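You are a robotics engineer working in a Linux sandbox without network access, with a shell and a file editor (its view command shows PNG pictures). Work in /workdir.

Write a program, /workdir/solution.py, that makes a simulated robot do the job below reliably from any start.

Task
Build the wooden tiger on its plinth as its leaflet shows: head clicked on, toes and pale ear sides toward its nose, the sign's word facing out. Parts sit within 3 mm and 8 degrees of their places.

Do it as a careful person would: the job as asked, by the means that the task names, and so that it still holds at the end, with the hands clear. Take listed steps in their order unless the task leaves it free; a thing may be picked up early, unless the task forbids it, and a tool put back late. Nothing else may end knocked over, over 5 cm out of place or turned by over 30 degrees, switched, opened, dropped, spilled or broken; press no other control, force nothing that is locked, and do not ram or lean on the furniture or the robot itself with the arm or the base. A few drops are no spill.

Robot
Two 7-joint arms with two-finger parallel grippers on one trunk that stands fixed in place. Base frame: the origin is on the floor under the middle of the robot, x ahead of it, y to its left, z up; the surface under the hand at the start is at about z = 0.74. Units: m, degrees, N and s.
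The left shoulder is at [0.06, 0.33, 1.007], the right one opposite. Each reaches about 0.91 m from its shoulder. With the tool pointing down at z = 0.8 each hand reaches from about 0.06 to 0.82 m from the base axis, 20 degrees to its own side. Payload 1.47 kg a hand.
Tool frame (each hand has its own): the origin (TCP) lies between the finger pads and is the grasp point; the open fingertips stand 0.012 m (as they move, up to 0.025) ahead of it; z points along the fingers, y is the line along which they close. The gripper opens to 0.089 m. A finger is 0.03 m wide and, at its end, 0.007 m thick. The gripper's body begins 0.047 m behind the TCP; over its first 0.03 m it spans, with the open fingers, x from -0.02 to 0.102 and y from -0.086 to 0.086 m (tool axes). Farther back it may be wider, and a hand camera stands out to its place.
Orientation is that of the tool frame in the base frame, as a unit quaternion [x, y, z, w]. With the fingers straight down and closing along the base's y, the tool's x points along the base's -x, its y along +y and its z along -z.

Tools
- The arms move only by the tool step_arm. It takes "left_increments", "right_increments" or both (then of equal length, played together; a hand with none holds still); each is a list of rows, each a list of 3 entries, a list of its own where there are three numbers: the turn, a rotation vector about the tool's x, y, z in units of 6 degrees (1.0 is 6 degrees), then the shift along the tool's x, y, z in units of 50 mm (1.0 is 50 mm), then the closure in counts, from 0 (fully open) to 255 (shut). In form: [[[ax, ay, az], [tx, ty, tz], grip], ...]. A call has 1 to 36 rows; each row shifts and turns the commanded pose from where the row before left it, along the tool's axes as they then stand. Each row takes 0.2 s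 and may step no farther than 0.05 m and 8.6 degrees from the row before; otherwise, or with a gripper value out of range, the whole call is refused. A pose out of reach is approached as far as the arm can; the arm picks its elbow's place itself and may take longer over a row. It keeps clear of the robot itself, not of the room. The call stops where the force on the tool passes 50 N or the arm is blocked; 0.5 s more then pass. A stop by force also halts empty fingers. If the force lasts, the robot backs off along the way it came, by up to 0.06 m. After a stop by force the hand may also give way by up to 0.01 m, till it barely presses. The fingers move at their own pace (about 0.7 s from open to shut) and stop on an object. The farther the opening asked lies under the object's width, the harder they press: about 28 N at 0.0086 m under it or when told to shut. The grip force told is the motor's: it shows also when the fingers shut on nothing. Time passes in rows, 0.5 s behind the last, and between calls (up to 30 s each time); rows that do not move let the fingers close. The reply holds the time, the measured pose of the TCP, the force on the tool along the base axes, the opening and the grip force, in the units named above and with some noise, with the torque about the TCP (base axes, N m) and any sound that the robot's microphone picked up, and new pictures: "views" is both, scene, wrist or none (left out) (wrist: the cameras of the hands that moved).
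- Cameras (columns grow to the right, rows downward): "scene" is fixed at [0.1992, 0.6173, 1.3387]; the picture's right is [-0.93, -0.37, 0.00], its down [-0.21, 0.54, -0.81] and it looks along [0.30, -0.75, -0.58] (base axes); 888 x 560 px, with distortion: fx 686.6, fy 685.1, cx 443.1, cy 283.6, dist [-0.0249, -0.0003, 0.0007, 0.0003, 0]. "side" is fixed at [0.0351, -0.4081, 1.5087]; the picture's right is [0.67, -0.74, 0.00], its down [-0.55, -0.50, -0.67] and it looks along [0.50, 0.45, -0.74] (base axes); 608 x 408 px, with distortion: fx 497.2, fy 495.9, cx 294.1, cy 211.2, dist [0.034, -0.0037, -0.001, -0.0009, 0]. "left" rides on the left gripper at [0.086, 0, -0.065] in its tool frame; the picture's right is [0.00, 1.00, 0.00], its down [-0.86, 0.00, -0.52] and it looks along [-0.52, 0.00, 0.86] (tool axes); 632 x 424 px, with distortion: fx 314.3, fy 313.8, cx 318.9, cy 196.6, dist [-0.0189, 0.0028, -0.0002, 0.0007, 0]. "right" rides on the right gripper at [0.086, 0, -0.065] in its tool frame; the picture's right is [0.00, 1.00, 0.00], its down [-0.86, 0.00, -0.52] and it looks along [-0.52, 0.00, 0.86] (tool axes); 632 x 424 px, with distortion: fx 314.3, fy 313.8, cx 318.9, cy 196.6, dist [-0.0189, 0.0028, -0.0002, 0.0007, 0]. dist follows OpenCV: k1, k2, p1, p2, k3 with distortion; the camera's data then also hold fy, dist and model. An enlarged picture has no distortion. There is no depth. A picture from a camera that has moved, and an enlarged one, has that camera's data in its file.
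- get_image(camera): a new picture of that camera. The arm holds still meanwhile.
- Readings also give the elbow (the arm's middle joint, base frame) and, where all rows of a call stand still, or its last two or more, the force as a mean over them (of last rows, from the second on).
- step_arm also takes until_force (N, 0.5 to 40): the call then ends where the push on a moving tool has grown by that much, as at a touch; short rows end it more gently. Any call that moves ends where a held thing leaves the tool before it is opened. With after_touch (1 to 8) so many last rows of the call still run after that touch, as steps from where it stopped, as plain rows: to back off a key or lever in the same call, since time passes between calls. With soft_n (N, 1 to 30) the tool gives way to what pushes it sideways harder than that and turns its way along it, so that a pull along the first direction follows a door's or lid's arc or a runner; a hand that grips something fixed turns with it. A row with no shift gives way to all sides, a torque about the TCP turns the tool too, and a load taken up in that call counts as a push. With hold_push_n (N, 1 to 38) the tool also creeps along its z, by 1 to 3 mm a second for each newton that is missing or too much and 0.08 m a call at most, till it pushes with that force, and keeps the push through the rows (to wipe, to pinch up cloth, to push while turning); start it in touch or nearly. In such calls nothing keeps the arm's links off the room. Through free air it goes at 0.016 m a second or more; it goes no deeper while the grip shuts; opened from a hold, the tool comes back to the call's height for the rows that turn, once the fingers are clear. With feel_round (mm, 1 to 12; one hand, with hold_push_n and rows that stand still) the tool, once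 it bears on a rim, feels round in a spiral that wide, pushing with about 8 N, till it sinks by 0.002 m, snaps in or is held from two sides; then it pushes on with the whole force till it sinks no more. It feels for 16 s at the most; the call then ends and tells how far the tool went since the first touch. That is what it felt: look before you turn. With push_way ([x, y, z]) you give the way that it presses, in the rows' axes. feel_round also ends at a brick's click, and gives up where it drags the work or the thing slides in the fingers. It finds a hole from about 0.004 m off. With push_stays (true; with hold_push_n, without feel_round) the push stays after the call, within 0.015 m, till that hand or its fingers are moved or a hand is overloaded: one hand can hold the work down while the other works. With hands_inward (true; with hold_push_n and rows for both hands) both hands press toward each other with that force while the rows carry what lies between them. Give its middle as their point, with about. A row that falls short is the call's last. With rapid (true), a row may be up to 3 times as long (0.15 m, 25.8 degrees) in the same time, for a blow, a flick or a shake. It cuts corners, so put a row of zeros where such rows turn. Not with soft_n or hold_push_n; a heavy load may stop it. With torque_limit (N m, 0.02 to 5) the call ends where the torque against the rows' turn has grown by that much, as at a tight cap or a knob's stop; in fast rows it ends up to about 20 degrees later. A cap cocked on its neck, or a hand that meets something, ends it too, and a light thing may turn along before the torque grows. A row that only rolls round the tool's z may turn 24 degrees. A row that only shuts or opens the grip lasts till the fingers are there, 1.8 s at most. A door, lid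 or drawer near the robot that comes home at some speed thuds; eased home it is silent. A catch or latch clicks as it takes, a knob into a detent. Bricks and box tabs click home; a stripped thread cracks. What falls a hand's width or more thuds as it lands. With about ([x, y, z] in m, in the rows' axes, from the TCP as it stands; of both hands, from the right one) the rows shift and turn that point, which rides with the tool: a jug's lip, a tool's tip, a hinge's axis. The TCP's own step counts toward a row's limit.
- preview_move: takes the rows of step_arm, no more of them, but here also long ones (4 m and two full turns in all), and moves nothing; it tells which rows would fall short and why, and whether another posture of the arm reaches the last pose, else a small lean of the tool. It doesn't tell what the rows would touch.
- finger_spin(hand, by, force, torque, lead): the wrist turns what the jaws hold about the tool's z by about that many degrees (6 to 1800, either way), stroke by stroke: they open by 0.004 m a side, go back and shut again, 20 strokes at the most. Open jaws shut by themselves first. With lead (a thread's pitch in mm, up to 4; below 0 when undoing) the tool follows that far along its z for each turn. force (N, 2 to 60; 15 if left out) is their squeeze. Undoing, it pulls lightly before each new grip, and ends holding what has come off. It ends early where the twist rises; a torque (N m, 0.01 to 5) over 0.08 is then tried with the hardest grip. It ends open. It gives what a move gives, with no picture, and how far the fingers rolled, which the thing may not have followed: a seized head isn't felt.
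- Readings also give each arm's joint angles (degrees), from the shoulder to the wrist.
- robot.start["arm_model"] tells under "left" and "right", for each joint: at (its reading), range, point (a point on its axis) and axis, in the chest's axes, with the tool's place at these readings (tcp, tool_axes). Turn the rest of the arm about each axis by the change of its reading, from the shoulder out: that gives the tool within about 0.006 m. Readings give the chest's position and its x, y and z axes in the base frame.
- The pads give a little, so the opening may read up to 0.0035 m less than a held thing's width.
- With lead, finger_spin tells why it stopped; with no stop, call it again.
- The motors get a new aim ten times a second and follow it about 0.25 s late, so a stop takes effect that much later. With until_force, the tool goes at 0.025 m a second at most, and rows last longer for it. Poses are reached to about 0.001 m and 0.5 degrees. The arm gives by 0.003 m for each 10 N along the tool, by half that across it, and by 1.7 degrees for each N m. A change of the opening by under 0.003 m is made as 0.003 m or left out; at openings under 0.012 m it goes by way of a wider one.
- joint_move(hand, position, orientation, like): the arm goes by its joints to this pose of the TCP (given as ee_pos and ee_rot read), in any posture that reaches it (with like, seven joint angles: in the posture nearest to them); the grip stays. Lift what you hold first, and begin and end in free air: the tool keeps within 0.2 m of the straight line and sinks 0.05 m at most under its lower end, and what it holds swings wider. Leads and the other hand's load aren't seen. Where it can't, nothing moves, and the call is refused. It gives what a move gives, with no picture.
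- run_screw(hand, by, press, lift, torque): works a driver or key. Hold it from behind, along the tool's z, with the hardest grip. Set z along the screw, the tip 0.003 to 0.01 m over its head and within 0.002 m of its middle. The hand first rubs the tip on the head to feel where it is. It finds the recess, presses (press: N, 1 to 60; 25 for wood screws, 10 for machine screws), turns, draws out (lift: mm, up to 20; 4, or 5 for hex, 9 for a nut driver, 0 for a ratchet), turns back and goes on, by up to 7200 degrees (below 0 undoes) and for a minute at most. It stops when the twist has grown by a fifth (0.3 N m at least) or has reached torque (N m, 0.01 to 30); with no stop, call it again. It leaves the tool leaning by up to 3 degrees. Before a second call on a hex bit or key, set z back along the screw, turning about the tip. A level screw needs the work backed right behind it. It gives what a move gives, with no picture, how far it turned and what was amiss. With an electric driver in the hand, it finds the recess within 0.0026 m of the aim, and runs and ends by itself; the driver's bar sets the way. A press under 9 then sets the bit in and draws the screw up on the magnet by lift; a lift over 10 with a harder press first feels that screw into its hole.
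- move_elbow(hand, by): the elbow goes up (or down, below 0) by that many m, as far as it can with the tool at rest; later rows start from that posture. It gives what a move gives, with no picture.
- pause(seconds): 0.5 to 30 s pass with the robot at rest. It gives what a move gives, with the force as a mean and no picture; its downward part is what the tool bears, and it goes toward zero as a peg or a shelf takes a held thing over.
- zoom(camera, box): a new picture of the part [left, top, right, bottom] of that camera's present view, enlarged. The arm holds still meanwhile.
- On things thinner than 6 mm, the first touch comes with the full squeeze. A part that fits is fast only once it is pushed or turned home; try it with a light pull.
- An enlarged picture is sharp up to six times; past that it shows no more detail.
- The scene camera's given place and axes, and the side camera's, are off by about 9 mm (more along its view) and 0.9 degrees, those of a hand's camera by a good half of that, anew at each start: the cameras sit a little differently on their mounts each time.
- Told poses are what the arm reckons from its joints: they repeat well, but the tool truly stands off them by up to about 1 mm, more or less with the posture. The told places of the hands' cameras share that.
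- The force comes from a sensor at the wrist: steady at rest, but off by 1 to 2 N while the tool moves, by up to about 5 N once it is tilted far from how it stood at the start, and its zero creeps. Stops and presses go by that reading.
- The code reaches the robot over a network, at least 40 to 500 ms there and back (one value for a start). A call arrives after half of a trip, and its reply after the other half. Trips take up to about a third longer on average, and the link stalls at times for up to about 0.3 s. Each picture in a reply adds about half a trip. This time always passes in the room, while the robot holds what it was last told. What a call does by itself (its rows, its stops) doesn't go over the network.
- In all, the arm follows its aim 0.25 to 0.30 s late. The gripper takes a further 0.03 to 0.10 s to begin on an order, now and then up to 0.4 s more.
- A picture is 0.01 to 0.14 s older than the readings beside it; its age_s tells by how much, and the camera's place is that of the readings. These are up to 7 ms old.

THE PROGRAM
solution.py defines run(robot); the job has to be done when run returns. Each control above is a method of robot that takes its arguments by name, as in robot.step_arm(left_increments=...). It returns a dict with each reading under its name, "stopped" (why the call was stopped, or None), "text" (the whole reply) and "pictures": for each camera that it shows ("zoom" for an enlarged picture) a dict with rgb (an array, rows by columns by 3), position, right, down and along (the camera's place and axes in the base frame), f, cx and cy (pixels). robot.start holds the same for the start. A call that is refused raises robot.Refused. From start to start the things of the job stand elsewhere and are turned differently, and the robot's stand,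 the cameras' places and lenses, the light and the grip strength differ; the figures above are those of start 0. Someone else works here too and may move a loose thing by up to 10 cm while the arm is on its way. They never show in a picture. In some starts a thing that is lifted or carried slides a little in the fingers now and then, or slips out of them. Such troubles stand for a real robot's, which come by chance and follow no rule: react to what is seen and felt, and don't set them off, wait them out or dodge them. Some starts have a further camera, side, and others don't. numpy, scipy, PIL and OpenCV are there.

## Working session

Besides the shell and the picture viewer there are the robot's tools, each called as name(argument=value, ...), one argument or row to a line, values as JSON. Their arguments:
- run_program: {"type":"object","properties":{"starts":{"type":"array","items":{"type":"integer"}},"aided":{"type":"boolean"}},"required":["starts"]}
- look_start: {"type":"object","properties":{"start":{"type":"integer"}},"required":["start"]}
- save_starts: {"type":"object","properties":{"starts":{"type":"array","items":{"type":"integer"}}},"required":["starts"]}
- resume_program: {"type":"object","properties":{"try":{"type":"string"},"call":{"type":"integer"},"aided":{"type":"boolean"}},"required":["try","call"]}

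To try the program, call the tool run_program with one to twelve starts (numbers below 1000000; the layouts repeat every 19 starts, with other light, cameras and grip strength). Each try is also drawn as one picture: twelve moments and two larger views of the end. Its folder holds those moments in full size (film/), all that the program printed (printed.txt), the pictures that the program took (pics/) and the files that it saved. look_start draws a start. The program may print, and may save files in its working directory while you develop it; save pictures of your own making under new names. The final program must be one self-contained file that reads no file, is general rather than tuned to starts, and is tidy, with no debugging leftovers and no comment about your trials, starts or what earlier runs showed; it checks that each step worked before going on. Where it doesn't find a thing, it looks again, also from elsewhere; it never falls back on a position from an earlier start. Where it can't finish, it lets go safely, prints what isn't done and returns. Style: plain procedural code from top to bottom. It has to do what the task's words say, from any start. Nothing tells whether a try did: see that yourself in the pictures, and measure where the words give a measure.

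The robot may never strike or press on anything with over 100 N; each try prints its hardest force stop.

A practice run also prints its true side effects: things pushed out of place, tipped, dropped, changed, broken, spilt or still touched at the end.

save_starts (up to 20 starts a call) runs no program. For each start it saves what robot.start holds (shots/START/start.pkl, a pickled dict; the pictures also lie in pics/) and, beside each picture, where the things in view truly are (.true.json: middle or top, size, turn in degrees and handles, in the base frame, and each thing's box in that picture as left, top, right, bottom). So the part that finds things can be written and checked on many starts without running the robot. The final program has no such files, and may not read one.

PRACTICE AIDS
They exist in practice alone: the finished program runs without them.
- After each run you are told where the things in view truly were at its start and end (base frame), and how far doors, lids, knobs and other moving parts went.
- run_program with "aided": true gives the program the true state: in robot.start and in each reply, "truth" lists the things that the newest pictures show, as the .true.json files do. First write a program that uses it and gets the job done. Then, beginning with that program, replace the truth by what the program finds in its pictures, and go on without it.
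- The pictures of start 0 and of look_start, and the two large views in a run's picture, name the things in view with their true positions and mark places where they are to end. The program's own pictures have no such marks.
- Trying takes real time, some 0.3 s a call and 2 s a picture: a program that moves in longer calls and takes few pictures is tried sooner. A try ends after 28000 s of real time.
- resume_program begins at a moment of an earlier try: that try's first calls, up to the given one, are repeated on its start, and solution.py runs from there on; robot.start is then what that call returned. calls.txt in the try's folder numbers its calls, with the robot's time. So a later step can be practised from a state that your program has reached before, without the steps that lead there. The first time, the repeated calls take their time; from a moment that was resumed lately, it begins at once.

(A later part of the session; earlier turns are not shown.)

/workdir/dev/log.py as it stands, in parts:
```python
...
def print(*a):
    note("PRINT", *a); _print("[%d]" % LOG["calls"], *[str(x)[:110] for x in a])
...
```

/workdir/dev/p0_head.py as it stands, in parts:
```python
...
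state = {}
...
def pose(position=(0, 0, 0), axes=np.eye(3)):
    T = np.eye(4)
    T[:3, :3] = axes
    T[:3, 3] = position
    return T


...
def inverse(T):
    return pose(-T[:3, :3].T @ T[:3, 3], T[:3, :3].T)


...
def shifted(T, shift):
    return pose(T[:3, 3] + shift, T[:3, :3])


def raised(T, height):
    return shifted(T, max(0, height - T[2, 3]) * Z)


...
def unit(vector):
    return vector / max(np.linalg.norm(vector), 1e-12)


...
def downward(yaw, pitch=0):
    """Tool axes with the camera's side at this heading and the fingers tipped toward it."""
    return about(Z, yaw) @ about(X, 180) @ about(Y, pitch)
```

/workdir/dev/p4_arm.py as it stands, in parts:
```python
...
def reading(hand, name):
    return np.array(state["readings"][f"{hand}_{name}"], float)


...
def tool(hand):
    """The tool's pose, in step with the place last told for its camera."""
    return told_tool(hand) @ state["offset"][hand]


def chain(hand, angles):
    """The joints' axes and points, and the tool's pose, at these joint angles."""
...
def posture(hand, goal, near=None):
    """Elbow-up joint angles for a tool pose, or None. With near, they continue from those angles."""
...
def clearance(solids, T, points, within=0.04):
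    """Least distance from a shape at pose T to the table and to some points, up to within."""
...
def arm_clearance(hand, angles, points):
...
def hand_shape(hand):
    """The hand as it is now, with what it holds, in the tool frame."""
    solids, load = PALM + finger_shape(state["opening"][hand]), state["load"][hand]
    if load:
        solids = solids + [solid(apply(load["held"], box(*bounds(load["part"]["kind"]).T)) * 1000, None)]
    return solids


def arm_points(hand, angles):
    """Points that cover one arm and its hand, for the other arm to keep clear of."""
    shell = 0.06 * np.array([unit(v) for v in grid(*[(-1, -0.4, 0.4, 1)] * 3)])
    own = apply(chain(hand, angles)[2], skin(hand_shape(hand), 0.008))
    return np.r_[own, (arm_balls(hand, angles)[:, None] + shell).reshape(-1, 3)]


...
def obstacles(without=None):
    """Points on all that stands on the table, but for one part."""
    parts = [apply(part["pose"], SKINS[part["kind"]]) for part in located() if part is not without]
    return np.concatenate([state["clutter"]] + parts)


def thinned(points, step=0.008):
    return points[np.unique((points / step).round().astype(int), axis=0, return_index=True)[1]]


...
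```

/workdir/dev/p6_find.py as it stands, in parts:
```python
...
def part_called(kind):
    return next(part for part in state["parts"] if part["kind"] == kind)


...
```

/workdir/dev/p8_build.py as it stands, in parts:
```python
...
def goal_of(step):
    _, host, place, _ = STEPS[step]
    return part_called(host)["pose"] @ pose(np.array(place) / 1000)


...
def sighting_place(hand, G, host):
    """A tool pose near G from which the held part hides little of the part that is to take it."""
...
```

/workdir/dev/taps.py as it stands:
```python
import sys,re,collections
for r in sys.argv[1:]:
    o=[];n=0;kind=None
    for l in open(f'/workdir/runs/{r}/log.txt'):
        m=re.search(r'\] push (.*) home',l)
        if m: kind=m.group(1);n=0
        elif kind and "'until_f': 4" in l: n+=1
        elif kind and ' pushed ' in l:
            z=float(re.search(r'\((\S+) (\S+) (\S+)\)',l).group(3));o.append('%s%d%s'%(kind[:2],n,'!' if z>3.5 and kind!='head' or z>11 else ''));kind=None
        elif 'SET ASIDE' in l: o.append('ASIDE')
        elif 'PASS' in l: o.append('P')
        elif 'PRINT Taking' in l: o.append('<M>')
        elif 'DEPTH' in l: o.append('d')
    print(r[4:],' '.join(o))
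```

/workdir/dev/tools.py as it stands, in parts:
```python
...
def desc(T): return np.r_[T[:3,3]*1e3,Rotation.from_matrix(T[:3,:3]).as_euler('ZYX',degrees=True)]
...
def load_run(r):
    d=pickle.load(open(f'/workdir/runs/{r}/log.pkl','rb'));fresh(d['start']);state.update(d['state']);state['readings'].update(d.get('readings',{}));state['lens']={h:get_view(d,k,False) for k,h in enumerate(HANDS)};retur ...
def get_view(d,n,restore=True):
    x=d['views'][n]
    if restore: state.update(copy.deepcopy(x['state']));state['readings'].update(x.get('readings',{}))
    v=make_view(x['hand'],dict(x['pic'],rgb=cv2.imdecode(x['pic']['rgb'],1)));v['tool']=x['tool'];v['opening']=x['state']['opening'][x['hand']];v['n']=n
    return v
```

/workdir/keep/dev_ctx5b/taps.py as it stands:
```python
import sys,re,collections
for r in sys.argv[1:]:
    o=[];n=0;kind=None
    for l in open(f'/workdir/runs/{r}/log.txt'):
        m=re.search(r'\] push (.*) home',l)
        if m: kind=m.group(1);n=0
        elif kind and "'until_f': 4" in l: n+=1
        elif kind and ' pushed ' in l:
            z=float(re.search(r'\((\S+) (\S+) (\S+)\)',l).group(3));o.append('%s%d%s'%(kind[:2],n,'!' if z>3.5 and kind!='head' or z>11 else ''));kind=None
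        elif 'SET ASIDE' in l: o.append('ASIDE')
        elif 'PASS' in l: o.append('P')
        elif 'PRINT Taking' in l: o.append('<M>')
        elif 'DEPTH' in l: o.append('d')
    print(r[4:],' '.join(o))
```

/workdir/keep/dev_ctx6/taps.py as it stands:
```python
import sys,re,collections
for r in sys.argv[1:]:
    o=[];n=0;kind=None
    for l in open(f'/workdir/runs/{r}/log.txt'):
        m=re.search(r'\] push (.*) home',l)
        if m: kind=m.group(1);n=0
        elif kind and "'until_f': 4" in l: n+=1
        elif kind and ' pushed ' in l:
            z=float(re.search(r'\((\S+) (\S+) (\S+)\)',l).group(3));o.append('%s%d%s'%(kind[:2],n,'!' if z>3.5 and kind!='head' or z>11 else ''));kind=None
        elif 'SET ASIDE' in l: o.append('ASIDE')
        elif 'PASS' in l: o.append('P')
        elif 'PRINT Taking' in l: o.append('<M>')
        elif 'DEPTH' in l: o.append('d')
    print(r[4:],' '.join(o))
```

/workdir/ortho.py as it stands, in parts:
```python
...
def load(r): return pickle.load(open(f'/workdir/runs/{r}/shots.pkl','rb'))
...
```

run_program(
  starts=[108,109,110,111,112,113,114,115],
  aided=false,
)

```text
start 108: the program ran to its end; ended at 735 s after 442 calls; force stops 0; side effects: none; picture: runs/023_start108/film.png
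truly, at the start (base frame, m): tiger plinth middle [0.371, 0.107, 0.751], turned -45.0 degrees; front leg middle [0.537, 0.139, 0.774], turned -16.0 degrees; front leg middle [0.402, 0.28, 0.774], turned -40.0 degrees; hind leg middle [0.617, 0.236, 0.774], turned -120.0 degrees; hind leg middle [0.327, 0.41, 0.774], turned 77.0 degrees; tiger body middle [0.526, 0.312, 0.779], turned 83.0 degrees; neck ruff middle [0.33, -0.108, 0.747], turned -68.0 degrees; tiger ear middle [0.51, -0.091, 0.763], turned -114.0 degrees; tiger ear middle [0.49, -0.137, 0.763], turned -114.0 degrees; tiger tail middle [0.668, -0.215, 0.747], turned 157.0 degrees; name sign middle [0.44, -0.12, 0.761], turned -114.0 degrees; tiger head middle [0.571, 0.047, 0.763], turned 76.0 degrees; long rose stem middle [0.555, -0.288, 0.832], turned -90.0 degrees; short rose stem middle [0.495, -0.29, 0.812], turned -90.0 degrees; leaf sprig middle [0.435, -0.29, 0.795], turned -90.0 degrees; leaf sprig middle [0.375, -0.29, 0.795], turned -90.0 degrees
truly, at the end (base frame, m): tiger plinth middle [0.371, 0.107, 0.751], turned -45.0 degrees; front leg middle [0.355, 0.169, 0.788], turned -45.0 degrees; front leg middle [0.331, 0.145, 0.788], turned -45.0 degrees; hind leg middle [0.423, 0.1, 0.788], turned -45.0 degrees; hind leg middle [0.399, 0.076, 0.788], turned -45.0 degrees; tiger body middle [0.382, 0.117, 0.851], turned -45.0 degrees; neck ruff middle [0.348, 0.152, 0.871], turned -68.0 degrees; tiger ear middle [0.34, 0.138, 0.931], turned -45.0 degrees; tiger ear middle [0.363, 0.159, 0.931], turned -45.0 degrees; tiger tail middle [0.429, 0.07, 0.896], turned -46.0 degrees; name sign middle [0.343, 0.079, 0.771], turned -45.0 degrees; tiger head middle [0.344, 0.156, 0.902],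 turned -46.0 degrees; moss block middle [0.335, -0.54, 0.758], turned -90.0 degrees; leaf sprig middle [0.435, -0.35, 0.795], turned -90.0 degrees; leaf sprig middle [0.375, -0.29, 0.795], turned -90.0 degrees; short rose stem middle [0.495, -0.35, 0.812], turned -90.0 degrees
truly, parts that move: light switch rocker turns from -7 (shut) to 7 (open) degrees: 7 at the start, 7 to 7 on the way, 7 at the end
[278] Taking stock, since the ear slipped out of the fingers.
[442] The tiger is built.
built 11 calls 442 cpu 126 MB 356

start 109: the program ran to its end; ended at 826 s after 472 calls; force stops 0; side effects: none; picture: runs/023_start109/film.png
truly, at the start (base frame, m): tiger plinth middle [0.542, 0.181, 0.751], turned -84.0 degrees; front leg middle [0.33, 0.074, 0.774], turned -143.0 degrees; front leg middle [0.443, 0.037, 0.774], turned 172.0 degrees; hind leg middle [0.552, 0.395, 0.774], turned -151.0 degrees; hind leg middle [0.36, 0.242, 0.774], turned 139.0 degrees; tiger body middle [0.437, 0.377, 0.779], turned -110.0 degrees; neck ruff middle [0.302, -0.172, 0.747], turned -119.0 degrees; tiger ear middle [0.593, 0.008, 0.763], turned -110.0 degrees; tiger ear middle [0.576, -0.04, 0.763], turned -110.0 degrees; tiger tail middle [0.425, 0.22, 0.748], turned -1.0 degrees; name sign middle [0.525, -0.026, 0.761], turned -110.0 degrees; tiger head middle [0.386, -0.073, 0.763], turned 147.0 degrees; long rose stem middle [0.555, -0.239, 0.832], turned -90.0 degrees; short rose stem middle [0.495, -0.24, 0.812], turned -90.0 degrees; parts stand middle [0.551, -0.036, 0.748], turned -110.0 degrees; leaf sprig middle [0.435, -0.24, 0.795], turned -90.0 degrees
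truly, at the end (base frame, m): tiger plinth middle [0.543, 0.181, 0.751], turned -84.0 degrees; front leg middle [0.535, 0.236, 0.788], turned -84.0 degrees; front leg middle [0.569, 0.24, 0.788], turned -84.0 degrees; hind leg middle [0.58, 0.143, 0.788], turned -84.0 degrees; hind leg middle [0.545, 0.14, 0.788], turned -83.0 degrees; tiger body middle [0.558, 0.183, 0.851], turned -84.0 degrees; neck ruff middle [0.554, 0.231, 0.871], turned -121.0 degrees; tiger ear middle [0.538, 0.225, 0.931], turned -86.0 degrees; tiger ear middle [0.569, 0.228, 0.931], turned -82.0 degrees; tiger tail middle [0.566, 0.117, 0.896], turned -84.0 degrees; name sign middle [0.503, 0.177, 0.771], turned -84.0 degrees; tiger head middle [0.553, 0.238, 0.902], turned -84.0 degrees; moss block middle [0.335, -0.49, 0.758], turned -90.0 degrees; leaf sprig middle [0.435, -0.3, 0.795], turned -90.0 degrees; long planter middle [0.46, -0.49, 0.771], turned -90.0 degrees; leaf sprig middle [0.375, -0.24, 0.795], turned -90.0 degrees
[472] The tiger is built.
built 11 calls 472 cpu 104 MB 360

start 110: the program ran to its end; ended at 797 s after 495 calls; force stops 0; side effects: none; picture: runs/023_start110/film.png
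truly, at the start (base frame, m): tiger plinth middle [0.531, 0.063, 0.751], turned -40.0 degrees; front leg middle [0.362, 0.098, 0.774], turned 17.0 degrees; front leg middle [0.407, 0.324, 0.774], turned 77.0 degrees; hind leg middle [0.414, 0.232, 0.774], turned 153.0 degrees; hind leg middle [0.489, 0.33, 0.774], turned 28.0 degrees; tiger body middle [0.617, 0.28, 0.779], turned -111.0 degrees; neck ruff middle [0.459, -0.145, 0.747], turned -37.0 degrees; tiger ear middle [0.638, -0.096, 0.763], turned -95.0 degrees; tiger ear middle [0.633, -0.146, 0.763], turned -95.0 degrees; tiger tail middle [0.495, -0.24, 0.747], turned 16.0 degrees; name sign middle [0.58, -0.146, 0.761], turned -95.0 degrees; tiger head middle [0.372, -0.19, 0.763], turned 82.0 degrees; long rose stem middle [0.605, -0.339, 0.832], turned -90.0 degrees; long rose stem middle [0.606, -0.399, 0.832], turned -90.0 degrees; short rose stem middle [0.545, -0.34, 0.812], turned -90.0 degrees; short rose stem middle [0.545, -0.4, 0.812], turned -90.0 degrees
truly, at the end (base frame, m): tiger plinth middle [0.531, 0.063, 0.751], turned -40.0 degrees; front leg middle [0.509, 0.124, 0.788], turned -40.0 degrees; front leg middle [0.487, 0.098, 0.788], turned -40.0 degrees; hind leg middle [0.562, 0.035, 0.788], turned -39.0 degrees; hind leg middle [0.584, 0.062, 0.788], turned -40.0 degrees; tiger body middle [0.541, 0.076, 0.851], turned -40.0 degrees; neck ruff middle [0.505, 0.107, 0.871], turned 15.0 degrees; tiger ear middle [0.498, 0.092, 0.931], turned -38.0 degrees; tiger ear middle [0.518, 0.116, 0.931], turned -39.0 degrees; tiger tail middle [0.593, 0.034, 0.896], turned -40.0 degrees; name sign middle [0.506, 0.033, 0.771], turned -40.0 degrees; tiger head middle [0.499, 0.111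, 0.902], turned -39.0 degrees; leaf sprig middle [0.425, -0.34, 0.795], turned -90.0 degrees; leaf sprig middle [0.485, -0.4, 0.795], turned -90.0 degrees; moss block middle [0.385, -0.59, 0.758], turned -90.0 degrees; leaf sprig middle [0.485, -0.34, 0.795], turned -90.0 degrees
truly, parts that move: light switch rocker turns from -7 (shut) to 7 (open) degrees: 7 at the start, 7 to 7 on the way, 7 at the end
[335] Taking stock, since the left arm has no clear way.
[495] The tiger is built.
built 11 calls 495 cpu 96 MB 356

start 111: the program ran to its end; ended at 650 s after 433 calls; force stops 0; side effects: none; picture: runs/023_start111/film.png
truly, at the start (base frame, m): tiger plinth middle [0.509, 0.084, 0.751], turned -1.0 degrees; front leg middle [0.367, 0.295, 0.774], turned 54.0 degrees; front leg middle [0.454, 0.265, 0.774], turned 59.0 degrees; hind leg middle [0.393, 0.225, 0.774], turned 68.0 degrees; hind leg middle [0.375, 0.394, 0.774], turned 72.0 degrees; tiger body middle [0.566, 0.297, 0.779], turned -122.0 degrees; neck ruff middle [0.608, -0.041, 0.747], turned -21.0 degrees; tiger ear middle [0.517, -0.069, 0.763], turned -89.0 degrees; tiger ear middle [0.517, -0.119, 0.763], turned -89.0 degrees; tiger tail middle [0.589, -0.21, 0.747], turned -108.0 degrees; name sign middle [0.464, -0.125, 0.761], turned -89.0 degrees; tiger head middle [0.321, -0.148, 0.763], turned 126.0 degrees; leaf sprig middle [0.375, -0.29, 0.795], turned -90.0 degrees; leaf sprig middle [0.435, -0.29, 0.795], turned -90.0 degrees; short rose stem middle [0.495, -0.29, 0.812], turned -90.0 degrees; long rose stem middle [0.555, -0.289, 0.832], turned -90.0 degrees
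truly, at the end (base frame, m): tiger plinth middle [0.51, 0.084, 0.751], turned -1.0 degrees; front leg middle [0.454, 0.083, 0.788], turned -1.0 degrees; front leg middle [0.455, 0.117, 0.788], turned -1.0 degrees; hind leg middle [0.552, 0.115, 0.788], turned -1.0 degrees; hind leg middle [0.551, 0.081, 0.788], turned -1.0 degrees; tiger body middle [0.511, 0.098, 0.851], turned -1.0 degrees; neck ruff middle [0.464, 0.099, 0.871], turned -157.0 degrees; tiger ear middle [0.467, 0.083, 0.931], turned -1.0 degrees; tiger ear middle [0.468, 0.114, 0.931], turned 0.0 degrees; tiger tail middle [0.577, 0.097, 0.896], turned -2.0 degrees; name sign middle [0.509, 0.045, 0.771], turned -1.0 degrees; tiger head middle [0.456, 0.099, 0.902], turned -2.0 degrees; moss block middle [0.335, -0.54, 0.758], turned -90.0 degrees; leaf sprig middle [0.435, -0.35, 0.795], turned -90.0 degrees; leaf sprig middle [0.375, -0.29, 0.795], turned -90.0 degrees; short rose stem middle [0.495, -0.35, 0.812], turned -90.0 degrees
truly, parts that move: light switch rocker turns from -7 (shut) to 7 (open) degrees: 7 at the start, 7 to 7 on the way, 7 at the end
[433] The tiger is built.
built 11 calls 433 cpu 101 MB 360

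start 112: the program ran to its end; ended at 876 s after 525 calls; force stops 0; side effects: none; picture: runs/023_start112/film.png
truly, at the start (base frame, m): tiger plinth middle [0.495, 0.06, 0.751], turned -90.0 degrees; front leg middle [0.465, 0.218, 0.774], turned -179.0 degrees; front leg middle [0.635, 0.11, 0.774], turned -110.0 degrees; hind leg middle [0.353, 0.195, 0.774], turned -76.0 degrees; hind leg middle [0.349, 0.119, 0.774], turned 6.0 degrees; tiger body middle [0.604, 0.264, 0.779], turned 77.0 degrees; neck ruff middle [0.423, -0.201, 0.747], turned 63.0 degrees; tiger ear middle [0.625, -0.133, 0.763], turned -84.0 degrees; tiger ear middle [0.63, -0.183, 0.763], turned -84.0 degrees; tiger tail middle [0.62, -0.013, 0.747], turned -119.0 degrees; name sign middle [0.578, -0.193, 0.761], turned -84.0 degrees; tiger head middle [0.38, 0.038, 0.763], turned -115.0 degrees; leaf sprig middle [0.425, -0.34, 0.795], turned -90.0 degrees; leaf sprig middle [0.485, -0.34, 0.795], turned -90.0 degrees; short rose stem middle [0.545, -0.34, 0.812], turned -90.0 degrees; parts stand middle [0.605, -0.191, 0.748], turned -84.0 degrees
truly, at the end (base frame, m): tiger plinth middle [0.495, 0.06, 0.751], turned -90.0 degrees; front leg middle [0.527, 0.115, 0.788], turned -90.0 degrees; front leg middle [0.493, 0.115, 0.788], turned -90.0 degrees; hind leg middle [0.493, 0.018, 0.788], turned -90.0 degrees; hind leg middle [0.528, 0.018, 0.788], turned -90.0 degrees; tiger body middle [0.511, 0.059, 0.851], turned -90.0 degrees; neck ruff middle [0.51, 0.107, 0.871], turned 23.0 degrees; tiger ear middle [0.496, 0.103, 0.931], turned -88.0 degrees; tiger ear middle [0.526, 0.103, 0.931], turned -88.0 degrees; tiger tail middle [0.511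, -0.007, 0.896], turned -90.0 degrees; name sign middle [0.454, 0.06, 0.771], turned -90.0 degrees; tiger head middle [0.511, 0.114, 0.902], turned -89.0 degrees; leaf sprig middle [0.425, -0.34, 0.795], turned -90.0 degrees; leaf sprig middle [0.485, -0.4, 0.795], turned -90.0 degrees; moss block middle [0.385, -0.59, 0.758], turned -90.0 degrees; leaf sprig middle [0.485, -0.34, 0.795], turned -90.0 degrees
[525] The tiger is built.
built 11 calls 525 cpu 108 MB 356

start 113: the program ran to its end; ended at 1002 s after 533 calls; force stops 0; side effects: none; picture: runs/023_start113/film.png
truly, at the start (base frame, m): tiger plinth middle [0.363, 0.079, 0.751], turned -58.0 degrees; front leg middle [0.505, 0.035, 0.774], turned 37.0 degrees; front leg middle [0.548, 0.341, 0.774], turned 142.0 degrees; hind leg middle [0.506, 0.179, 0.774], turned 125.0 degrees; hind leg middle [0.508, 0.242, 0.774], turned 158.0 degrees; tiger body middle [0.582, 0.091, 0.779], turned 101.0 degrees; neck ruff middle [0.383, -0.168, 0.747], turned 146.0 degrees; tiger ear middle [0.552, -0.136, 0.763], turned -103.0 degrees; tiger ear middle [0.541, -0.185, 0.763], turned -103.0 degrees; tiger tail middle [0.54, -0.042, 0.748], turned 89.0 degrees; name sign middle [0.488, -0.178, 0.761], turned -103.0 degrees; tiger head middle [0.37, -0.261, 0.763], turned 99.0 degrees; long rose stem middle [0.555, -0.338, 0.832], turned -90.0 degrees; short rose stem middle [0.495, -0.34, 0.812], turned -90.0 degrees; leaf sprig middle [0.435, -0.34, 0.795], turned -90.0 degrees; leaf sprig middle [0.375, -0.34, 0.795], turned -90.0 degrees
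truly, at the end (base frame, m): tiger plinth middle [0.363, 0.079, 0.751], turned -58.0 degrees; front leg middle [0.361, 0.144, 0.788], turned -58.0 degrees; front leg middle [0.332, 0.126, 0.788], turned -57.0 degrees; hind leg middle [0.383, 0.044, 0.788], turned -57.0 degrees; hind leg middle [0.412, 0.062, 0.788], turned -58.0 degrees; tiger body middle [0.376, 0.088, 0.851], turned -58.0 degrees; neck ruff middle [0.351, 0.128, 0.871], turned -106.0 degrees; tiger ear middle [0.339, 0.117, 0.931], turned -56.0 degrees; tiger ear middle [0.366, 0.134, 0.931], turned -56.0 degrees; tiger tail middle [0.41, 0.034, 0.896], turned -58.0 degrees; name sign middle [0.329, 0.058, 0.771], turned -57.0 degrees; tiger head middle [0.346, 0.135, 0.902], turned -57.0 degrees; leaf sprig middle [0.375, -0.34, 0.795], turned -90.0 degrees; leaf sprig middle [0.435, -0.4, 0.795], turned -90.0 degrees; moss block middle [0.335, -0.59, 0.758], turned -90.0 degrees; leaf sprig middle [0.435, -0.34, 0.795], turned -90.0 degrees
[207] Taking stock, since the ruff is not where it was.
[532] The tiger is built.
built 11 calls 532 cpu 118 MB 359

start 114: the program ran to its end; ended at 797 s after 402 calls; force stops 0; side effects: none; picture: runs/023_start114/film.png
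truly, at the start (base frame, m): tiger plinth middle [0.551, 0.07, 0.751], turned -178.0 degrees; front leg middle [0.665, -0.043, 0.774], turned -51.0 degrees; front leg middle [0.397, 0.057, 0.774], turned 2.0 degrees; hind leg middle [0.596, 0.196, 0.774], turned -33.0 degrees; hind leg middle [0.525, 0.191, 0.774], turned -106.0 degrees; tiger body middle [0.413, 0.214, 0.779], turned -14.0 degrees; neck ruff middle [0.578, -0.079, 0.747], turned -157.0 degrees; tiger ear middle [0.599, -0.173, 0.763], turned -75.0 degrees; tiger ear middle [0.612, -0.221, 0.763], turned -75.0 degrees; tiger tail middle [0.42, -0.274, 0.748], turned -44.0 degrees; name sign middle [0.562, -0.24, 0.761], turned -75.0 degrees; tiger head middle [0.442, -0.109, 0.763], turned 151.0 degrees; leaf sprig middle [0.425, -0.39, 0.795], turned -90.0 degrees; leaf sprig middle [0.485, -0.39, 0.795], turned -90.0 degrees; short rose stem middle [0.545, -0.39, 0.812], turned -90.0 degrees; long rose stem middle [0.606, -0.388, 0.832], turned -90.0 degrees
truly, at the end (base frame, m): tiger plinth middle [0.552, 0.069, 0.751], turned -178.0 degrees; front leg middle [0.608, 0.074, 0.788], turned -178.0 degrees; front leg middle [0.609, 0.039, 0.788], turned -178.0 degrees; hind leg middle [0.513, 0.035, 0.788], turned -178.0 degrees; hind leg middle [0.511, 0.07, 0.788], turned -178.0 degrees; tiger body middle [0.554, 0.054, 0.851], turned -178.0 degrees; neck ruff middle [0.602, 0.055, 0.871], turned 70.0 degrees; tiger ear middle [0.599, 0.041, 0.931], turned -178.0 degrees; tiger ear middle [0.597, 0.072, 0.931], turned -177.0 degrees; tiger tail middle [0.487, 0.052, 0.896], turned -178.0 degrees; name sign middle [0.55, 0.11, 0.771], turned -178.0 degrees; tiger head middle [0.609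, 0.056, 0.902], turned -178.0 degrees; leaf sprig middle [0.425, -0.39, 0.795], turned -90.0 degrees; leaf sprig middle [0.485, -0.45, 0.795], turned -90.0 degrees; leaf sprig middle [0.485, -0.39, 0.795], turned -90.0 degrees; moss block middle [0.385, -0.64, 0.758], turned -90.0 degrees
truly, parts that move: light switch rocker turns from -7 (shut) to 7 (open) degrees: 7 at the start, 7 to 7 on the way, 7 at the end
[402] The tiger is built.
built 11 calls 402 cpu 96 MB 356

start 115: the program ran to its end; ended at 837 s after 417 calls; force stops 0; side effects: none; picture: runs/023_start115/film.png
truly, at the start (base frame, m): tiger plinth middle [0.408, 0.161, 0.751], turned -91.0 degrees; front leg middle [0.544, 0.434, 0.774], turned -105.0 degrees; front leg middle [0.302, 0.246, 0.774], turned -134.0 degrees; hind leg middle [0.524, 0.157, 0.774], turned -159.0 degrees; hind leg middle [0.309, 0.347, 0.774], turned -139.0 degrees; tiger body middle [0.442, 0.358, 0.779], turned -126.0 degrees; neck ruff middle [0.545, 0.051, 0.747], turned 14.0 degrees; tiger ear middle [0.452, -0.02, 0.763], turned -87.0 degrees; tiger ear middle [0.455, -0.07, 0.763], turned -87.0 degrees; tiger tail middle [0.334, -0.117, 0.747], turned 174.0 degrees; name sign middle [0.403, -0.078, 0.761], turned -87.0 degrees; tiger head middle [0.255, 0.011, 0.763], turned 16.0 degrees; long rose stem middle [0.505, -0.238, 0.832], turned -90.0 degrees; short rose stem middle [0.445, -0.24, 0.812], turned -90.0 degrees; parts stand middle [0.431, -0.076, 0.748], turned -87.0 degrees; leaf sprig middle [0.385, -0.24, 0.795], turned -90.0 degrees
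truly, at the end (base frame, m): tiger plinth middle [0.408, 0.161, 0.751], turned -91.0 degrees; front leg middle [0.442, 0.216, 0.788], turned -91.0 degrees; front leg middle [0.407, 0.217, 0.788], turned -90.0 degrees; hind leg middle [0.441, 0.119, 0.788], turned -91.0 degrees; hind leg middle [0.406, 0.121, 0.788], turned -90.0 degrees; tiger body middle [0.424, 0.161, 0.851], turned -91.0 degrees; neck ruff middle [0.424, 0.209, 0.871], turned -112.0 degrees; tiger ear middle [0.44, 0.205, 0.931], turned -89.0 degrees; tiger ear middle [0.409, 0.205, 0.931], turned -88.0 degrees; tiger tail middle [0.423, 0.095, 0.896], turned -91.0 degrees; name sign middle [0.368, 0.161, 0.771], turned -91.0 degrees; tiger head middle [0.425, 0.216, 0.902], turned -90.0 degrees; moss block middle [0.285, -0.49, 0.758], turned -90.0 degrees; leaf sprig middle [0.385, -0.3, 0.795], turned -90.0 degrees; long planter middle [0.41, -0.49, 0.771], turned -90.0 degrees; short rose stem middle [0.445, -0.3, 0.812], turned -90.0 degrees
[417] The tiger is built.
built 11 calls 417 cpu 116 MB 361
```

```bash
cd /workdir; python dev/taps.py 023_start1{08,09,10,11,12,13,14,15}; grep -H -E "tight|DEPTH|REFUSED|STOP|NO VIEW|GONE|UNBUILT" runs/023_*/log.txt | cut -c10-150; grep -v "^\S* \S*     [lr] " runs/023_start110/log.txt | awk -F'[][ ]' '$2>=300 && $2<=420' | grep -v confirm | cut -c1-150
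```

```text
start108 fr1 fr3 hi1 hi1 bo1 P ASIDE ru1 he1 <M> ea1 ea1 P ta1 si1
start109 fr1 fr1 hi3 hi5 bo7! bo2 ru1 he1 ea1 ea1 P ta1 si1
start110 fr3 fr1 hi1 hi1 bo2 ru1 he1 ea1 ea1 P <M> ta6 si7! si1
start111 fr1 fr3 hi1 hi1 bo1 ru2 he1 ea1 ea1 P ta6 si2
start112 fr1 fr1 hi1 hi1 bo1 ASIDE ru1 ASIDE he1 ea1 ea1 P ta1 si7! si10
start113 fr1 fr1 hi1 hi3 bo2 <M> ru1 he1 ea1 ea1 P ta1 si7! si9
start114 fr1 fr1 hi2 hi1 bo2 ru1 he1 ea1 ea1 P ta1 si1
start115 fr1 fr1 hi1 hi5 bo2 ru1 he1 ea1 P ASIDE ea1 P ta1 si1
start110/log.txt:[333 556s]   tight way left 11
start110/log.txt:[334 558s]   tight way left -2
start110/log.txt:[335 560s]   tight way left -9
start113/log.txt:[234 460s]   confirm ruff None [71] GONE 0.00/517 0.00/312 
start113/log.txt:[385 769s] REFUSED joint_move {'hand': 'left', 'position': [0.45144901868952786, 0.03409362109139297, 1.0012501426586513], '
start114/log.txt:[301 598s]   tight way right -8
start114/log.txt:[302 600s]   tight way right 10
start114/log.txt:[379 752s]   tight way right 13
start114/log.txt:[391 773s]   tight way right 9
start114/log.txt:[392 775s]   tight way right 13
[303 500s]   pushed ear (0.5 -0.4 -0.5)(0.2 -0.0 0.1)
[306 503s]   measure ear [87] (0.2 -0.2 -0.3)(-0.2 0.1 1.2) 0.98 237 
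[306 503s] MOUNTED 8 ear (0.3 -0.0 -0.3)(-0.3 -0.1 1.2)
[306 503s]   plan tail 5.2 cpu 10
[306 503s] take right tail (4 20 13) slant 3 cost 0.4
[309 517s]   measure tail [88] (-1.3 1.8 -1.2)(0.6 -0.0 0.0) 0.98 419 
[312 521s]   measure tail [88, 89] (0.2 -0.9 -1.3)(-0.5 -0.3 0.1) 0.97 467 
[314 523s]   gap 15.6 of 15.9
[316 525s]   in hand [90] (-0.4 0.1 -1.8)(0.1 -0.0 0.3) 0.87
[316 525s] PASS right
[317 531s]   low way (0 0 0 0 0 0 0 0) off (0.3 0.0 0.9)(0.0 0.0 0.0)
[320 536s]   in hand [91] (0.2 0.1 -0.0)(-0.0 0.1 -0.1) 0.93
[320 536s] take left tail (17 0 81) slant 48 cost 0.0
[323 542s]   measure tail [92] (1.3 -0.8 2.4)(0.2 -0.6 -0.9) 0.91 369 
[326 546s]   measure tail [92, 93] (0.1 -0.5 -0.4)(-0.2 0.3 -0.0) 0.93 372 
[328 548s]   gap 12.0 of 12.0
[330 551s]   passed True
[333 556s]   low way (0 0 0 0 0 0) off (0.2 0.5 -0.3)(-0.1 -0.1 0.1)
[333 556s]   tight way left 11
[334 558s]   tight way left -2
[335 560s]   tight way left -9
[335 560s] PRINT Taking stock, since the left arm has no clear way.
[372 624s]   in hand [108] (0.0 0.0 0.0)(0.0 0.0 0.0) 0.53
[373 624s]   in hand [109] (0.8 0.2 4.5)(-0.2 3.0 -0.7) 0.57
[374 624s]   measure body [110] (1.4 -1.3 2.7)(0.4 0.3 -0.5) 0.80 743 
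[378 632s]   in hand [111] (1.2 -0.0 -2.9)(0.1 2.9 0.4) 0.91
[379 632s]   measure body [112, 110] (1.3 -0.8 2.4)(-0.8 -0.6 0.4) 0.91 756 
[379 632s] push tail home (597.1 27.6 934.4)
[407 674s]   pushed tail (0.1 1.3 -1.0)(0.0 -0.0 0.3)
[410 676s]   measure tail [113] (2.5 -0.9 1.7)(1.4 1.7 1.2) 0.96 427 
[410 676s] MOUNTED 9 tail (2.5 1.0 1.7)(-0.0 2.2 1.2)
[410 676s]   plan sign 3.7 cpu 3
[412 684s] take right sign (0 -4 40) slant 15 cost 0.4
[416 689s]   measure sign [114] (0.5 0.3 -1.3)(0.1 -0.3 0.7) 0.85 866 
[419 693s]   measure sign [114, 115] (0.0 0.0 0.2)(-0.3 0.1 0.0) 0.81 951 
```

```bash
cd /workdir; export OMP_NUM_THREADS=1 OPENBLAS_NUM_THREADS=1; cat > /tmp/t3.py <<'EOF'
import glob,re,copy
exec(open('/workdir/dev/env.py').read())
rows=[]
for f in sorted(glob.glob('/workdir/runs/02*/log.txt')):
    r=f.split('/')[3]
    L=open(f).read().split('\n')
    d=pickle.load(open(f[:-3]+'pkl','rb'))
    P=[p for p in d['state']['parts'] if p['kind']=='plinth'][0]['pose']
    n=0
    for i,l in enumerate(L):
        m=re.search(r'\[(\d+) .*push sign',l)
        if m: call0=int(m.group(1)); first=i
        m=re.search(r"pushed sign \((\S+) (\S+) (\S+)\)",l)
        if m:
            n+=sum("until_f': 4" in x for x in L[first:i])
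            off=np.array([float(x) for x in m.groups()])
            if off[2]<2.8:
                v=[v for v in d['views'] if v['call']<=call0][-1]
                G=v['tool'];h=v['hand'];held=v['state']['load'][h]['held']
                sight=unit((G@v['state']['camera'][h])[:3,3]-(G@held)[:3,3])
                o=P[:3,:3].T@off;s=P[:3,:3].T@sight
                print(r[4:],h[0],'taps',n,'off',o.round(1),'sight',s.round(2),'toolz',(P[:3,:3].T@G[:3,2]).round(2),'tooly',(P[:3,:3].T@G[:3,1]).round(1), 'w %.0f'%(v['state']['load'][h]['width']*1e3))
                rows.append(np.r_[o,s,n])
rows=np.array(rows);print(rows.mean(0).round(2),rows.std(0).round(2));print(np.corrcoef(rows[:,:3].T).round(2))
EOF
python /tmp/t3.py
```

```text
start19 r taps 1 off [ 0.5 -0.1 -3. ] sight [0.01 0.39 0.92] toolz [-0.01  0.28 -0.96] tooly [ 1.  0. -0.] w 70
start20 r taps 3 off [ 0.1 -0.7 -0.1] sight [-0.01  0.46  0.89] toolz [ 0.    0.25 -0.97] tooly [ 1. -0.  0.] w 70
start21 l taps 1 off [ 0.3 -0.3 -0.2] sight [ 0.03 -0.79  0.62] toolz [-0.    0.26 -0.97] tooly [-1. -0.  0.] w 70
start22 r taps 2 off [ 0.4 -0.3  0.1] sight [-0.02  0.48  0.88] toolz [ 0.    0.24 -0.97] tooly [1. 0. 0.] w 70
start23 r taps 3 off [-0.2 -0.4 -0.4] sight [0.01 0.46 0.89] toolz [-0.01  0.26 -0.96] tooly [ 1.  0. -0.] w 70
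start25 r taps 8 off [-1.4 -0.5 -1.3] sight [0.01 0.41 0.91] toolz [-0.    0.26 -0.96] tooly [1. 0. 0.] w 70
start32 r taps 1 off [ 0.1  0.6 -1.5] sight [0.   0.46 0.89] toolz [ 0.01  0.26 -0.96] tooly [ 1. -0.  0.] w 70
start34 r taps 7 off [-0.2 -1.2 -1.4] sight [0.   0.49 0.87] toolz [-0.    0.25 -0.97] tooly [ 1. -0. -0.] w 70
start24 r taps 8 off [ 0.6 -0.2 -1.4] sight [0.   0.46 0.89] toolz [ 0.    0.25 -0.97] tooly [1. 0. 0.] w 70
start26 r taps 1 off [ 0.6 -0.4 -1. ] sight [0.02 0.4  0.91] toolz [-0.01  0.25 -0.97] tooly [ 1.  0. -0.] w 70
start28 l taps 1 off [ 0.3 -0.   0.2] sight [ 0.02 -0.85  0.53] toolz [ 0.01  0.31 -0.95] tooly [-1.  0. -0.] w 70
start30 r taps 2 off [ 1.  -0.7 -0.2] sight [-0.05  0.46  0.89] toolz [ 0.02  0.25 -0.97] tooly [ 1. -0.  0.] w 70
start36 r taps 5 off [-0.7 -1.5 -0.8] sight [0.02 0.4  0.92] toolz [-0.    0.26 -0.97] tooly [ 1. -0. -0.] w 70
start46 r taps 1 off [ 0.4 -0.3 -1.7] sight [-0.    0.41  0.91] toolz [-0.    0.26 -0.96] tooly [1. 0. 0.] w 70
start50 l taps 1 off [ 0.5 -0.7 -1. ] sight [0.   0.46 0.89] toolz [ 0.    0.25 -0.97] tooly [ 1. -0.  0.] w 70
start56 r taps 5 off [-0.4 -0.8 -1.2] sight [-0.02  0.46  0.89] toolz [ 0.01  0.25 -0.97] tooly [1. 0. 0.] w 70
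start100 r taps 2 off [-0.2 -0.8 -1.2] sight [0.   0.46 0.89] toolz [-0.    0.23 -0.97] tooly [ 1.  0. -0.] w 70
start101 r taps 3 off [ 0.  -0.5 -1.1] sight [-0.    0.45  0.89] toolz [ 0.01  0.26 -0.97] tooly [ 1. -0.  0.] w 70
start102 r taps 1 off [-0.5 -0.1 -0.5] sight [0.01 0.48 0.88] toolz [-0.01  0.24 -0.97] tooly [ 1. -0. -0.] w 70
start103 r taps 3 off [-0.1 -0.5 -0.5] sight [-0.04  0.45  0.89] toolz [-0.    0.26 -0.96] tooly [ 1.  0. -0.] w 70
start104 r taps 2 off [ 1.4 -0.5 -1.8] sight [-0.03  0.47  0.88] toolz [-0.    0.25 -0.97] tooly [1. 0. 0.] w 70
start105 l taps 19 off [ 1.  -1.2 -2. ] sight [0.04 0.46 0.89] toolz [ 0.    0.24 -0.97] tooly [ 1. -0.  0.] w 70
start106 r taps 1 off [-0.1 -0.7 -1.4] sight [-0.02  0.46  0.89] toolz [-0.    0.26 -0.97] tooly [ 1.  0. -0.] w 70
start107 l taps 1 off [-0.3 -0.3 -0.2] sight [-0.01  0.44  0.9 ] toolz [ 0.01  0.26 -0.97] tooly [1. 0. 0.] w 70
start108 r taps 1 off [-0.6 -0.7 -1.2] sight [-0.01  0.43  0.9 ] toolz [ 0.01  0.28 -0.96] tooly [1. 0. 0.] w 70
start109 r taps 1 off [-0.7 -1.4  0.8] sight [-0.04  0.5   0.87] toolz [ 0.02  0.21 -0.98] tooly [1. 0. 0.] w 70
start110 r taps 8 off [ 0.1 -0.2 -0.3] sight [0.01 0.46 0.89] toolz [ 0.01  0.26 -0.97] tooly [1. 0. 0.] w 70
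start111 r taps 2 off [ 0.5 -0.5 -1.6] sight [0.04 0.46 0.89] toolz [ 0.01  0.26 -0.96] tooly [ 1. -0.  0.] w 70
start112 r taps 17 off [-0.3 -1.3 -0.2] sight [0.02 0.42 0.91] toolz [-0.    0.26 -0.97] tooly [ 1. -0. -0.] w 70
start113 r taps 16 off [-0.7 -0.9 -0.6] sight [0.   0.46 0.89] toolz [-0.    0.26 -0.96] tooly [ 1.  0. -0.] w 70
start114 r taps 1 off [-0.4 -0.3 -1.6] sight [0.01 0.43 0.9 ] toolz [ 0.    0.26 -0.96] tooly [ 1. -0. -0.] w 70
start115 r taps 1 off [-0.   0.1  0.3] sight [ 0.01 -0.78  0.63] toolz [ 0.    0.28 -0.96] tooly [-1.  0. -0.] w 70
[ 0.04 -0.55 -0.87 -0.    0.33  0.86  4.03] [0.57 0.45 0.79 0.02 0.37 0.09 4.83]
[[ 1.    0.24 -0.25]
 [ 0.24  1.   -0.08]
 [-0.25 -0.08  1.  ]]
```

```bash
cd /workdir; export OMP_NUM_THREADS=1 OPENBLAS_NUM_THREADS=1; grep -A12 "take .* sign" runs/023_start112/log.txt | grep -v "    [lr] " | cut -c1-120;  grep -A12 "take .* sign" runs/023_start113/log.txt | grep -v "    [lr] " | cut -c1-120; cat dev/v.py | head -30
```

```text
[397 685s] take right sign (0 -4 40) slant 14 cost 0.4
[401 691s]   measure sign [115] (-1.0 -0.3 -0.3)(0.1 -0.6 -0.3) 0.72 879 x19
[404 696s]   measure sign [115, 116] (0.3 -0.0 0.6)(-1.0 -0.7 -0.1) 0.73 960 x19
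[406 700s]   gap 70.0 of 70.0
[408 706s]   low way (0 -0 -7 -7 -7 -7 -7 -7 -7 -7 -7 -7 -7 -7) off (0.3 -0.6 -1.0)(0.0 0.0 0.0)
[410 707s]   in hand [117] (-0.1 -0.1 0.5)(0.5 -0.2 -0.2) 0.76
[411 707s]   measure plinth [118] (2.3 -2.1 0.0)(0.0 -0.5 0.2) 0.77 881 x19
[415 717s]   in hand [119] (0.0 0.0 0.0)(0.0 0.0 0.0) -1.00
[416 717s]   measure plinth [120, 118] (-0.1 -0.0 0.1)(0.1 -0.2 0.2) 0.82 893 x4
[416 717s] push sign home (452.2 58.6 794.4)
[415 819s] take right sign (0 -4 40) slant 15 cost 0.4
[418 826s]   measure sign [120] (-0.2 -0.3 -0.3)(0.2 -0.5 0.2) 0.62 880 x19
[421 831s]   measure sign [120, 121] (0.3 0.1 -0.4)(-0.7 -0.9 0.0) 0.76 953 x19
[422 835s]   gap 69.9 of 70.0
[424 840s]   low way (0 -1 -7 -10 -10 -10 -10 -10 -10 -10 -10 -10) off (-0.6 0.8 -1.4)(-0.1 0.0 -0.1)
[426 842s]   in hand [122] (-0.5 -0.1 0.5)(0.4 -0.8 0.1) 0.77
[427 842s]   measure plinth [123] (-0.1 -0.2 0.2)(0.1 -0.2 0.0) 0.78 954 
[431 851s]   in hand [124] (0.0 0.0 0.0)(0.0 0.0 0.0) -1.00
[432 851s]   measure plinth [125, 123] (0.0 0.0 0.1)(0.0 -0.1 -0.0) 0.78 940 
[432 851s] push sign home (326.6 56.1 793.7)
exec(open('/workdir/dev/env.py').read())
ims=[];lab=[]
for a in sys.argv[1:]:
    r,ns=a.split(':');d=load_run(r)
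    for n in map(int,ns.split(',')):
        v=get_view(d,n)
        E=[e for e in d['events'] if e[3][-1]==n]
        L=state['load'][v['hand']]
        if E:
            e=max(E,key=lambda e:e[5][1]);kind,T=e[1],e[5][0]
            wo=[p for p in state['parts'] if p['kind']==kind and p['pose'] is not None and apart(p['pose'],T)[0]<.02]
            ims.append(overlay(v,[(shape_of(kind),T)],hand_in(v)+neighbours(kind,T,wo[0] if wo else None)));lab.append('%s %d %s %.2f'%(r,n,kind,e[5][1]))
        elif L and v['f']>400:
            nx=d['views'][min(n+1,len(d['views'])-1)]['state']['load'][v['hand']] or L
            ims.append(overlay(v,[(SHAPES[L['part']['kind']],v['tool']@nx['held'])],fingers_in(v)));lab.append('%s %d held'%(r,n))
        else: ims.append(rgb_of(v));lab.append('%s %d'%(r,n))
sheet(ims,'/workdir/pics/a.png',3 if len(ims)>4 else 2,520 if len(ims)>4 else 632,lab)
```

```bash
cd /workdir; export OMP_NUM_THREADS=1 OPENBLAS_NUM_THREADS=1; python dev/v.py 023_start112:117,118 023_start113:122,123
```

```text
(no output)
```

View /workdir/pics/a.png

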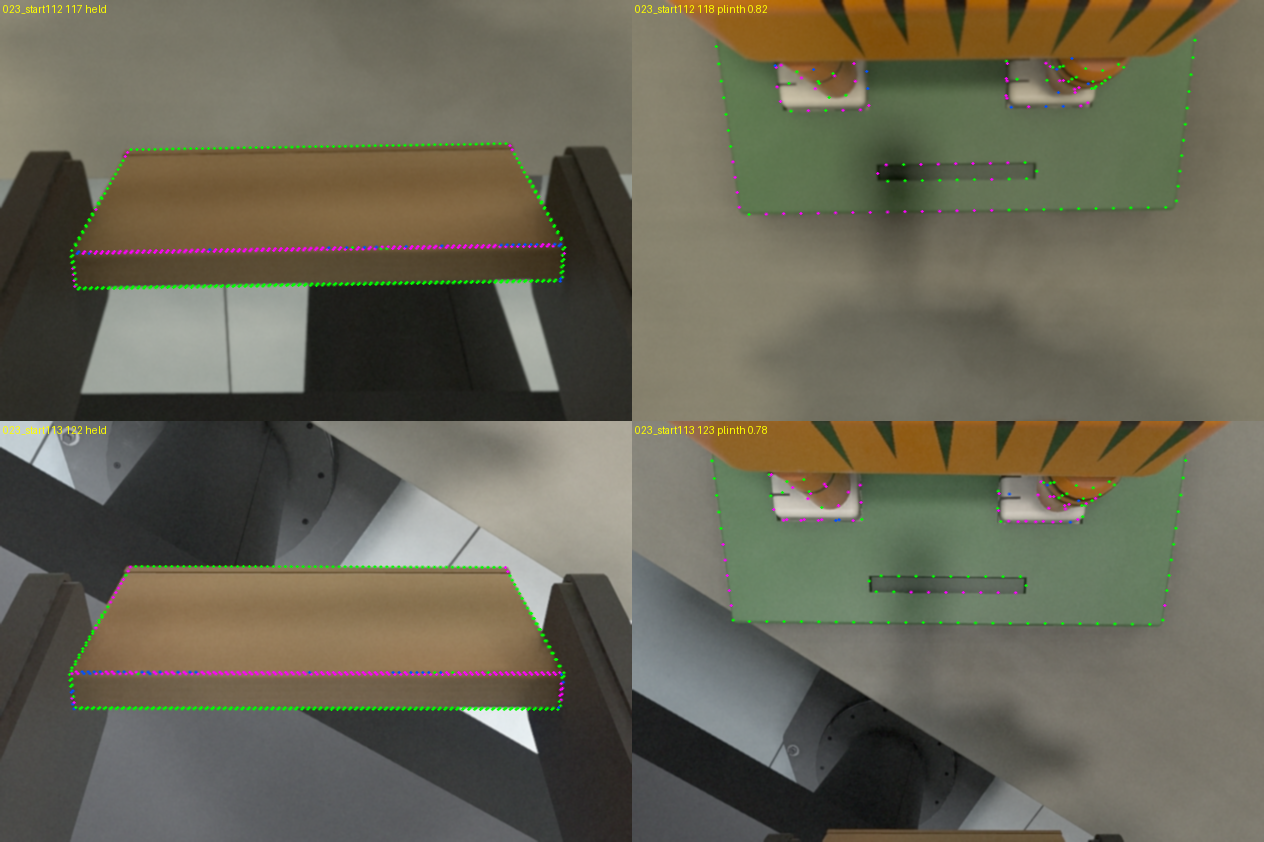

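```bash
cd /workdir; export OMP_NUM_THREADS=1 OPENBLAS_NUM_THREADS=1; cat > /tmp/t4.py <<'EOF'
import copy
exec(open('/workdir/dev/env.py').read())
d=load_run('023_start110')
v=get_view(d,94); st=copy.deepcopy({k:state[k] for k in('load','parts','opening')})
for p in state['parts']: pass
v=get_view(d,93)
state.update(st)
hand='left'
Gp=pose((0.25,-0.5,1.15),downward(-45)); state['readings']['right_joint angles']=posture('right',Gp)
print('tool',desc(tool(hand)),reading(hand,'joint angles'))
step=9;load=state['load'][hand]
over=shifted(goal_of(step),(0.012+0.02)*Z)@inverse(load['held'])
S=sighting_place(hand,over,part_called('body'))
print('over',desc(over),posture(hand,over).round(0));print('sight',desc(S),posture(hand,S))
points=np.r_[thinned(obstacles()),arm_points('right',reading('right','joint angles'))]
now=reading(hand,'joint angles');start=tool(hand);end=posture(hand,S)
for height in min(start[2,3],S[2,3])+np.arange(0,0.4,0.03):
    up,ov=raised(start,height),raised(S,height)
    first=posture(hand,up,now) if height>start[2,3] else now
    last=posture(hand,ov,end)
    if first is None or last is None: print('%.3f'%height,first is None,last is None);continue
    prof=[(round(clearance(hand_shape(hand),chain(hand,a)[2],points)*1e3),round(arm_clearance(hand,a,points)*1e3)) for a in np.linspace(first,last,9)]
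    print('%.3f'%height,first.round(0),last.round(0),prof)
EOF
python /tmp/t4.py
```

```text
tool [ 353.96   25.53  867.91 -173.17  -11.6  -133.75] [ -6.3  -6.4  37.5 149.5  82.2  44.8 156.1]
over [594.83  30.09 962.81 -40.16   0.03 179.78] [ 29.  29.   0.  78.   0.  73. -11.]
sight [564.26  55.89 972.81 -40.16   0.03 179.78] [ 28.46  20.1   -0.    89.9    0.22  70.07 -11.78]
0.868 [ -6.  -6.  38. 150.  82.  45. 156.] [ 28.  20.  -0.  90.   0.  70. -12.] [(40, 112), (38, 99), (40, 276), (40, 301), (1, 325), (24, 347), (13, 367), (18, 386), (29, 404)]
0.898 [ -8. -13.  37. 149.  79.  50. 162.] [ 28.  20.  -0.  90.   0.  70. -12.] [(40, 135), (40, 280), (40, 306), (40, 329), (11, 349), (28, 366), (23, 381), (19, 393), (29, 404)]
0.928 [-10. -19.  38. 148.  76.  55. 167.] [ 28.  20.  -0.  90.   0.  70. -12.] [(40, 283), (40, 310), (40, 335), (40, 356), (25, 372), (32, 385), (35, 394), (25, 400), (29, 404)]
0.958 [-13. -24.  38. 147.  74.  61. 171.] [ 28.  20.  -0.  90.   0.  70. -12.] [(40, 313), (40, 340), (40, 364), (40, 382), (40, 395), (40, 404), (36, 407), (23, 407), (29, 404)]
0.988 True False
1.018 True False
1.048 True False
1.078 True False
1.108 True False
1.138 True False
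1.168 True False
1.198 True True
1.228 True True
1.258 True True
```

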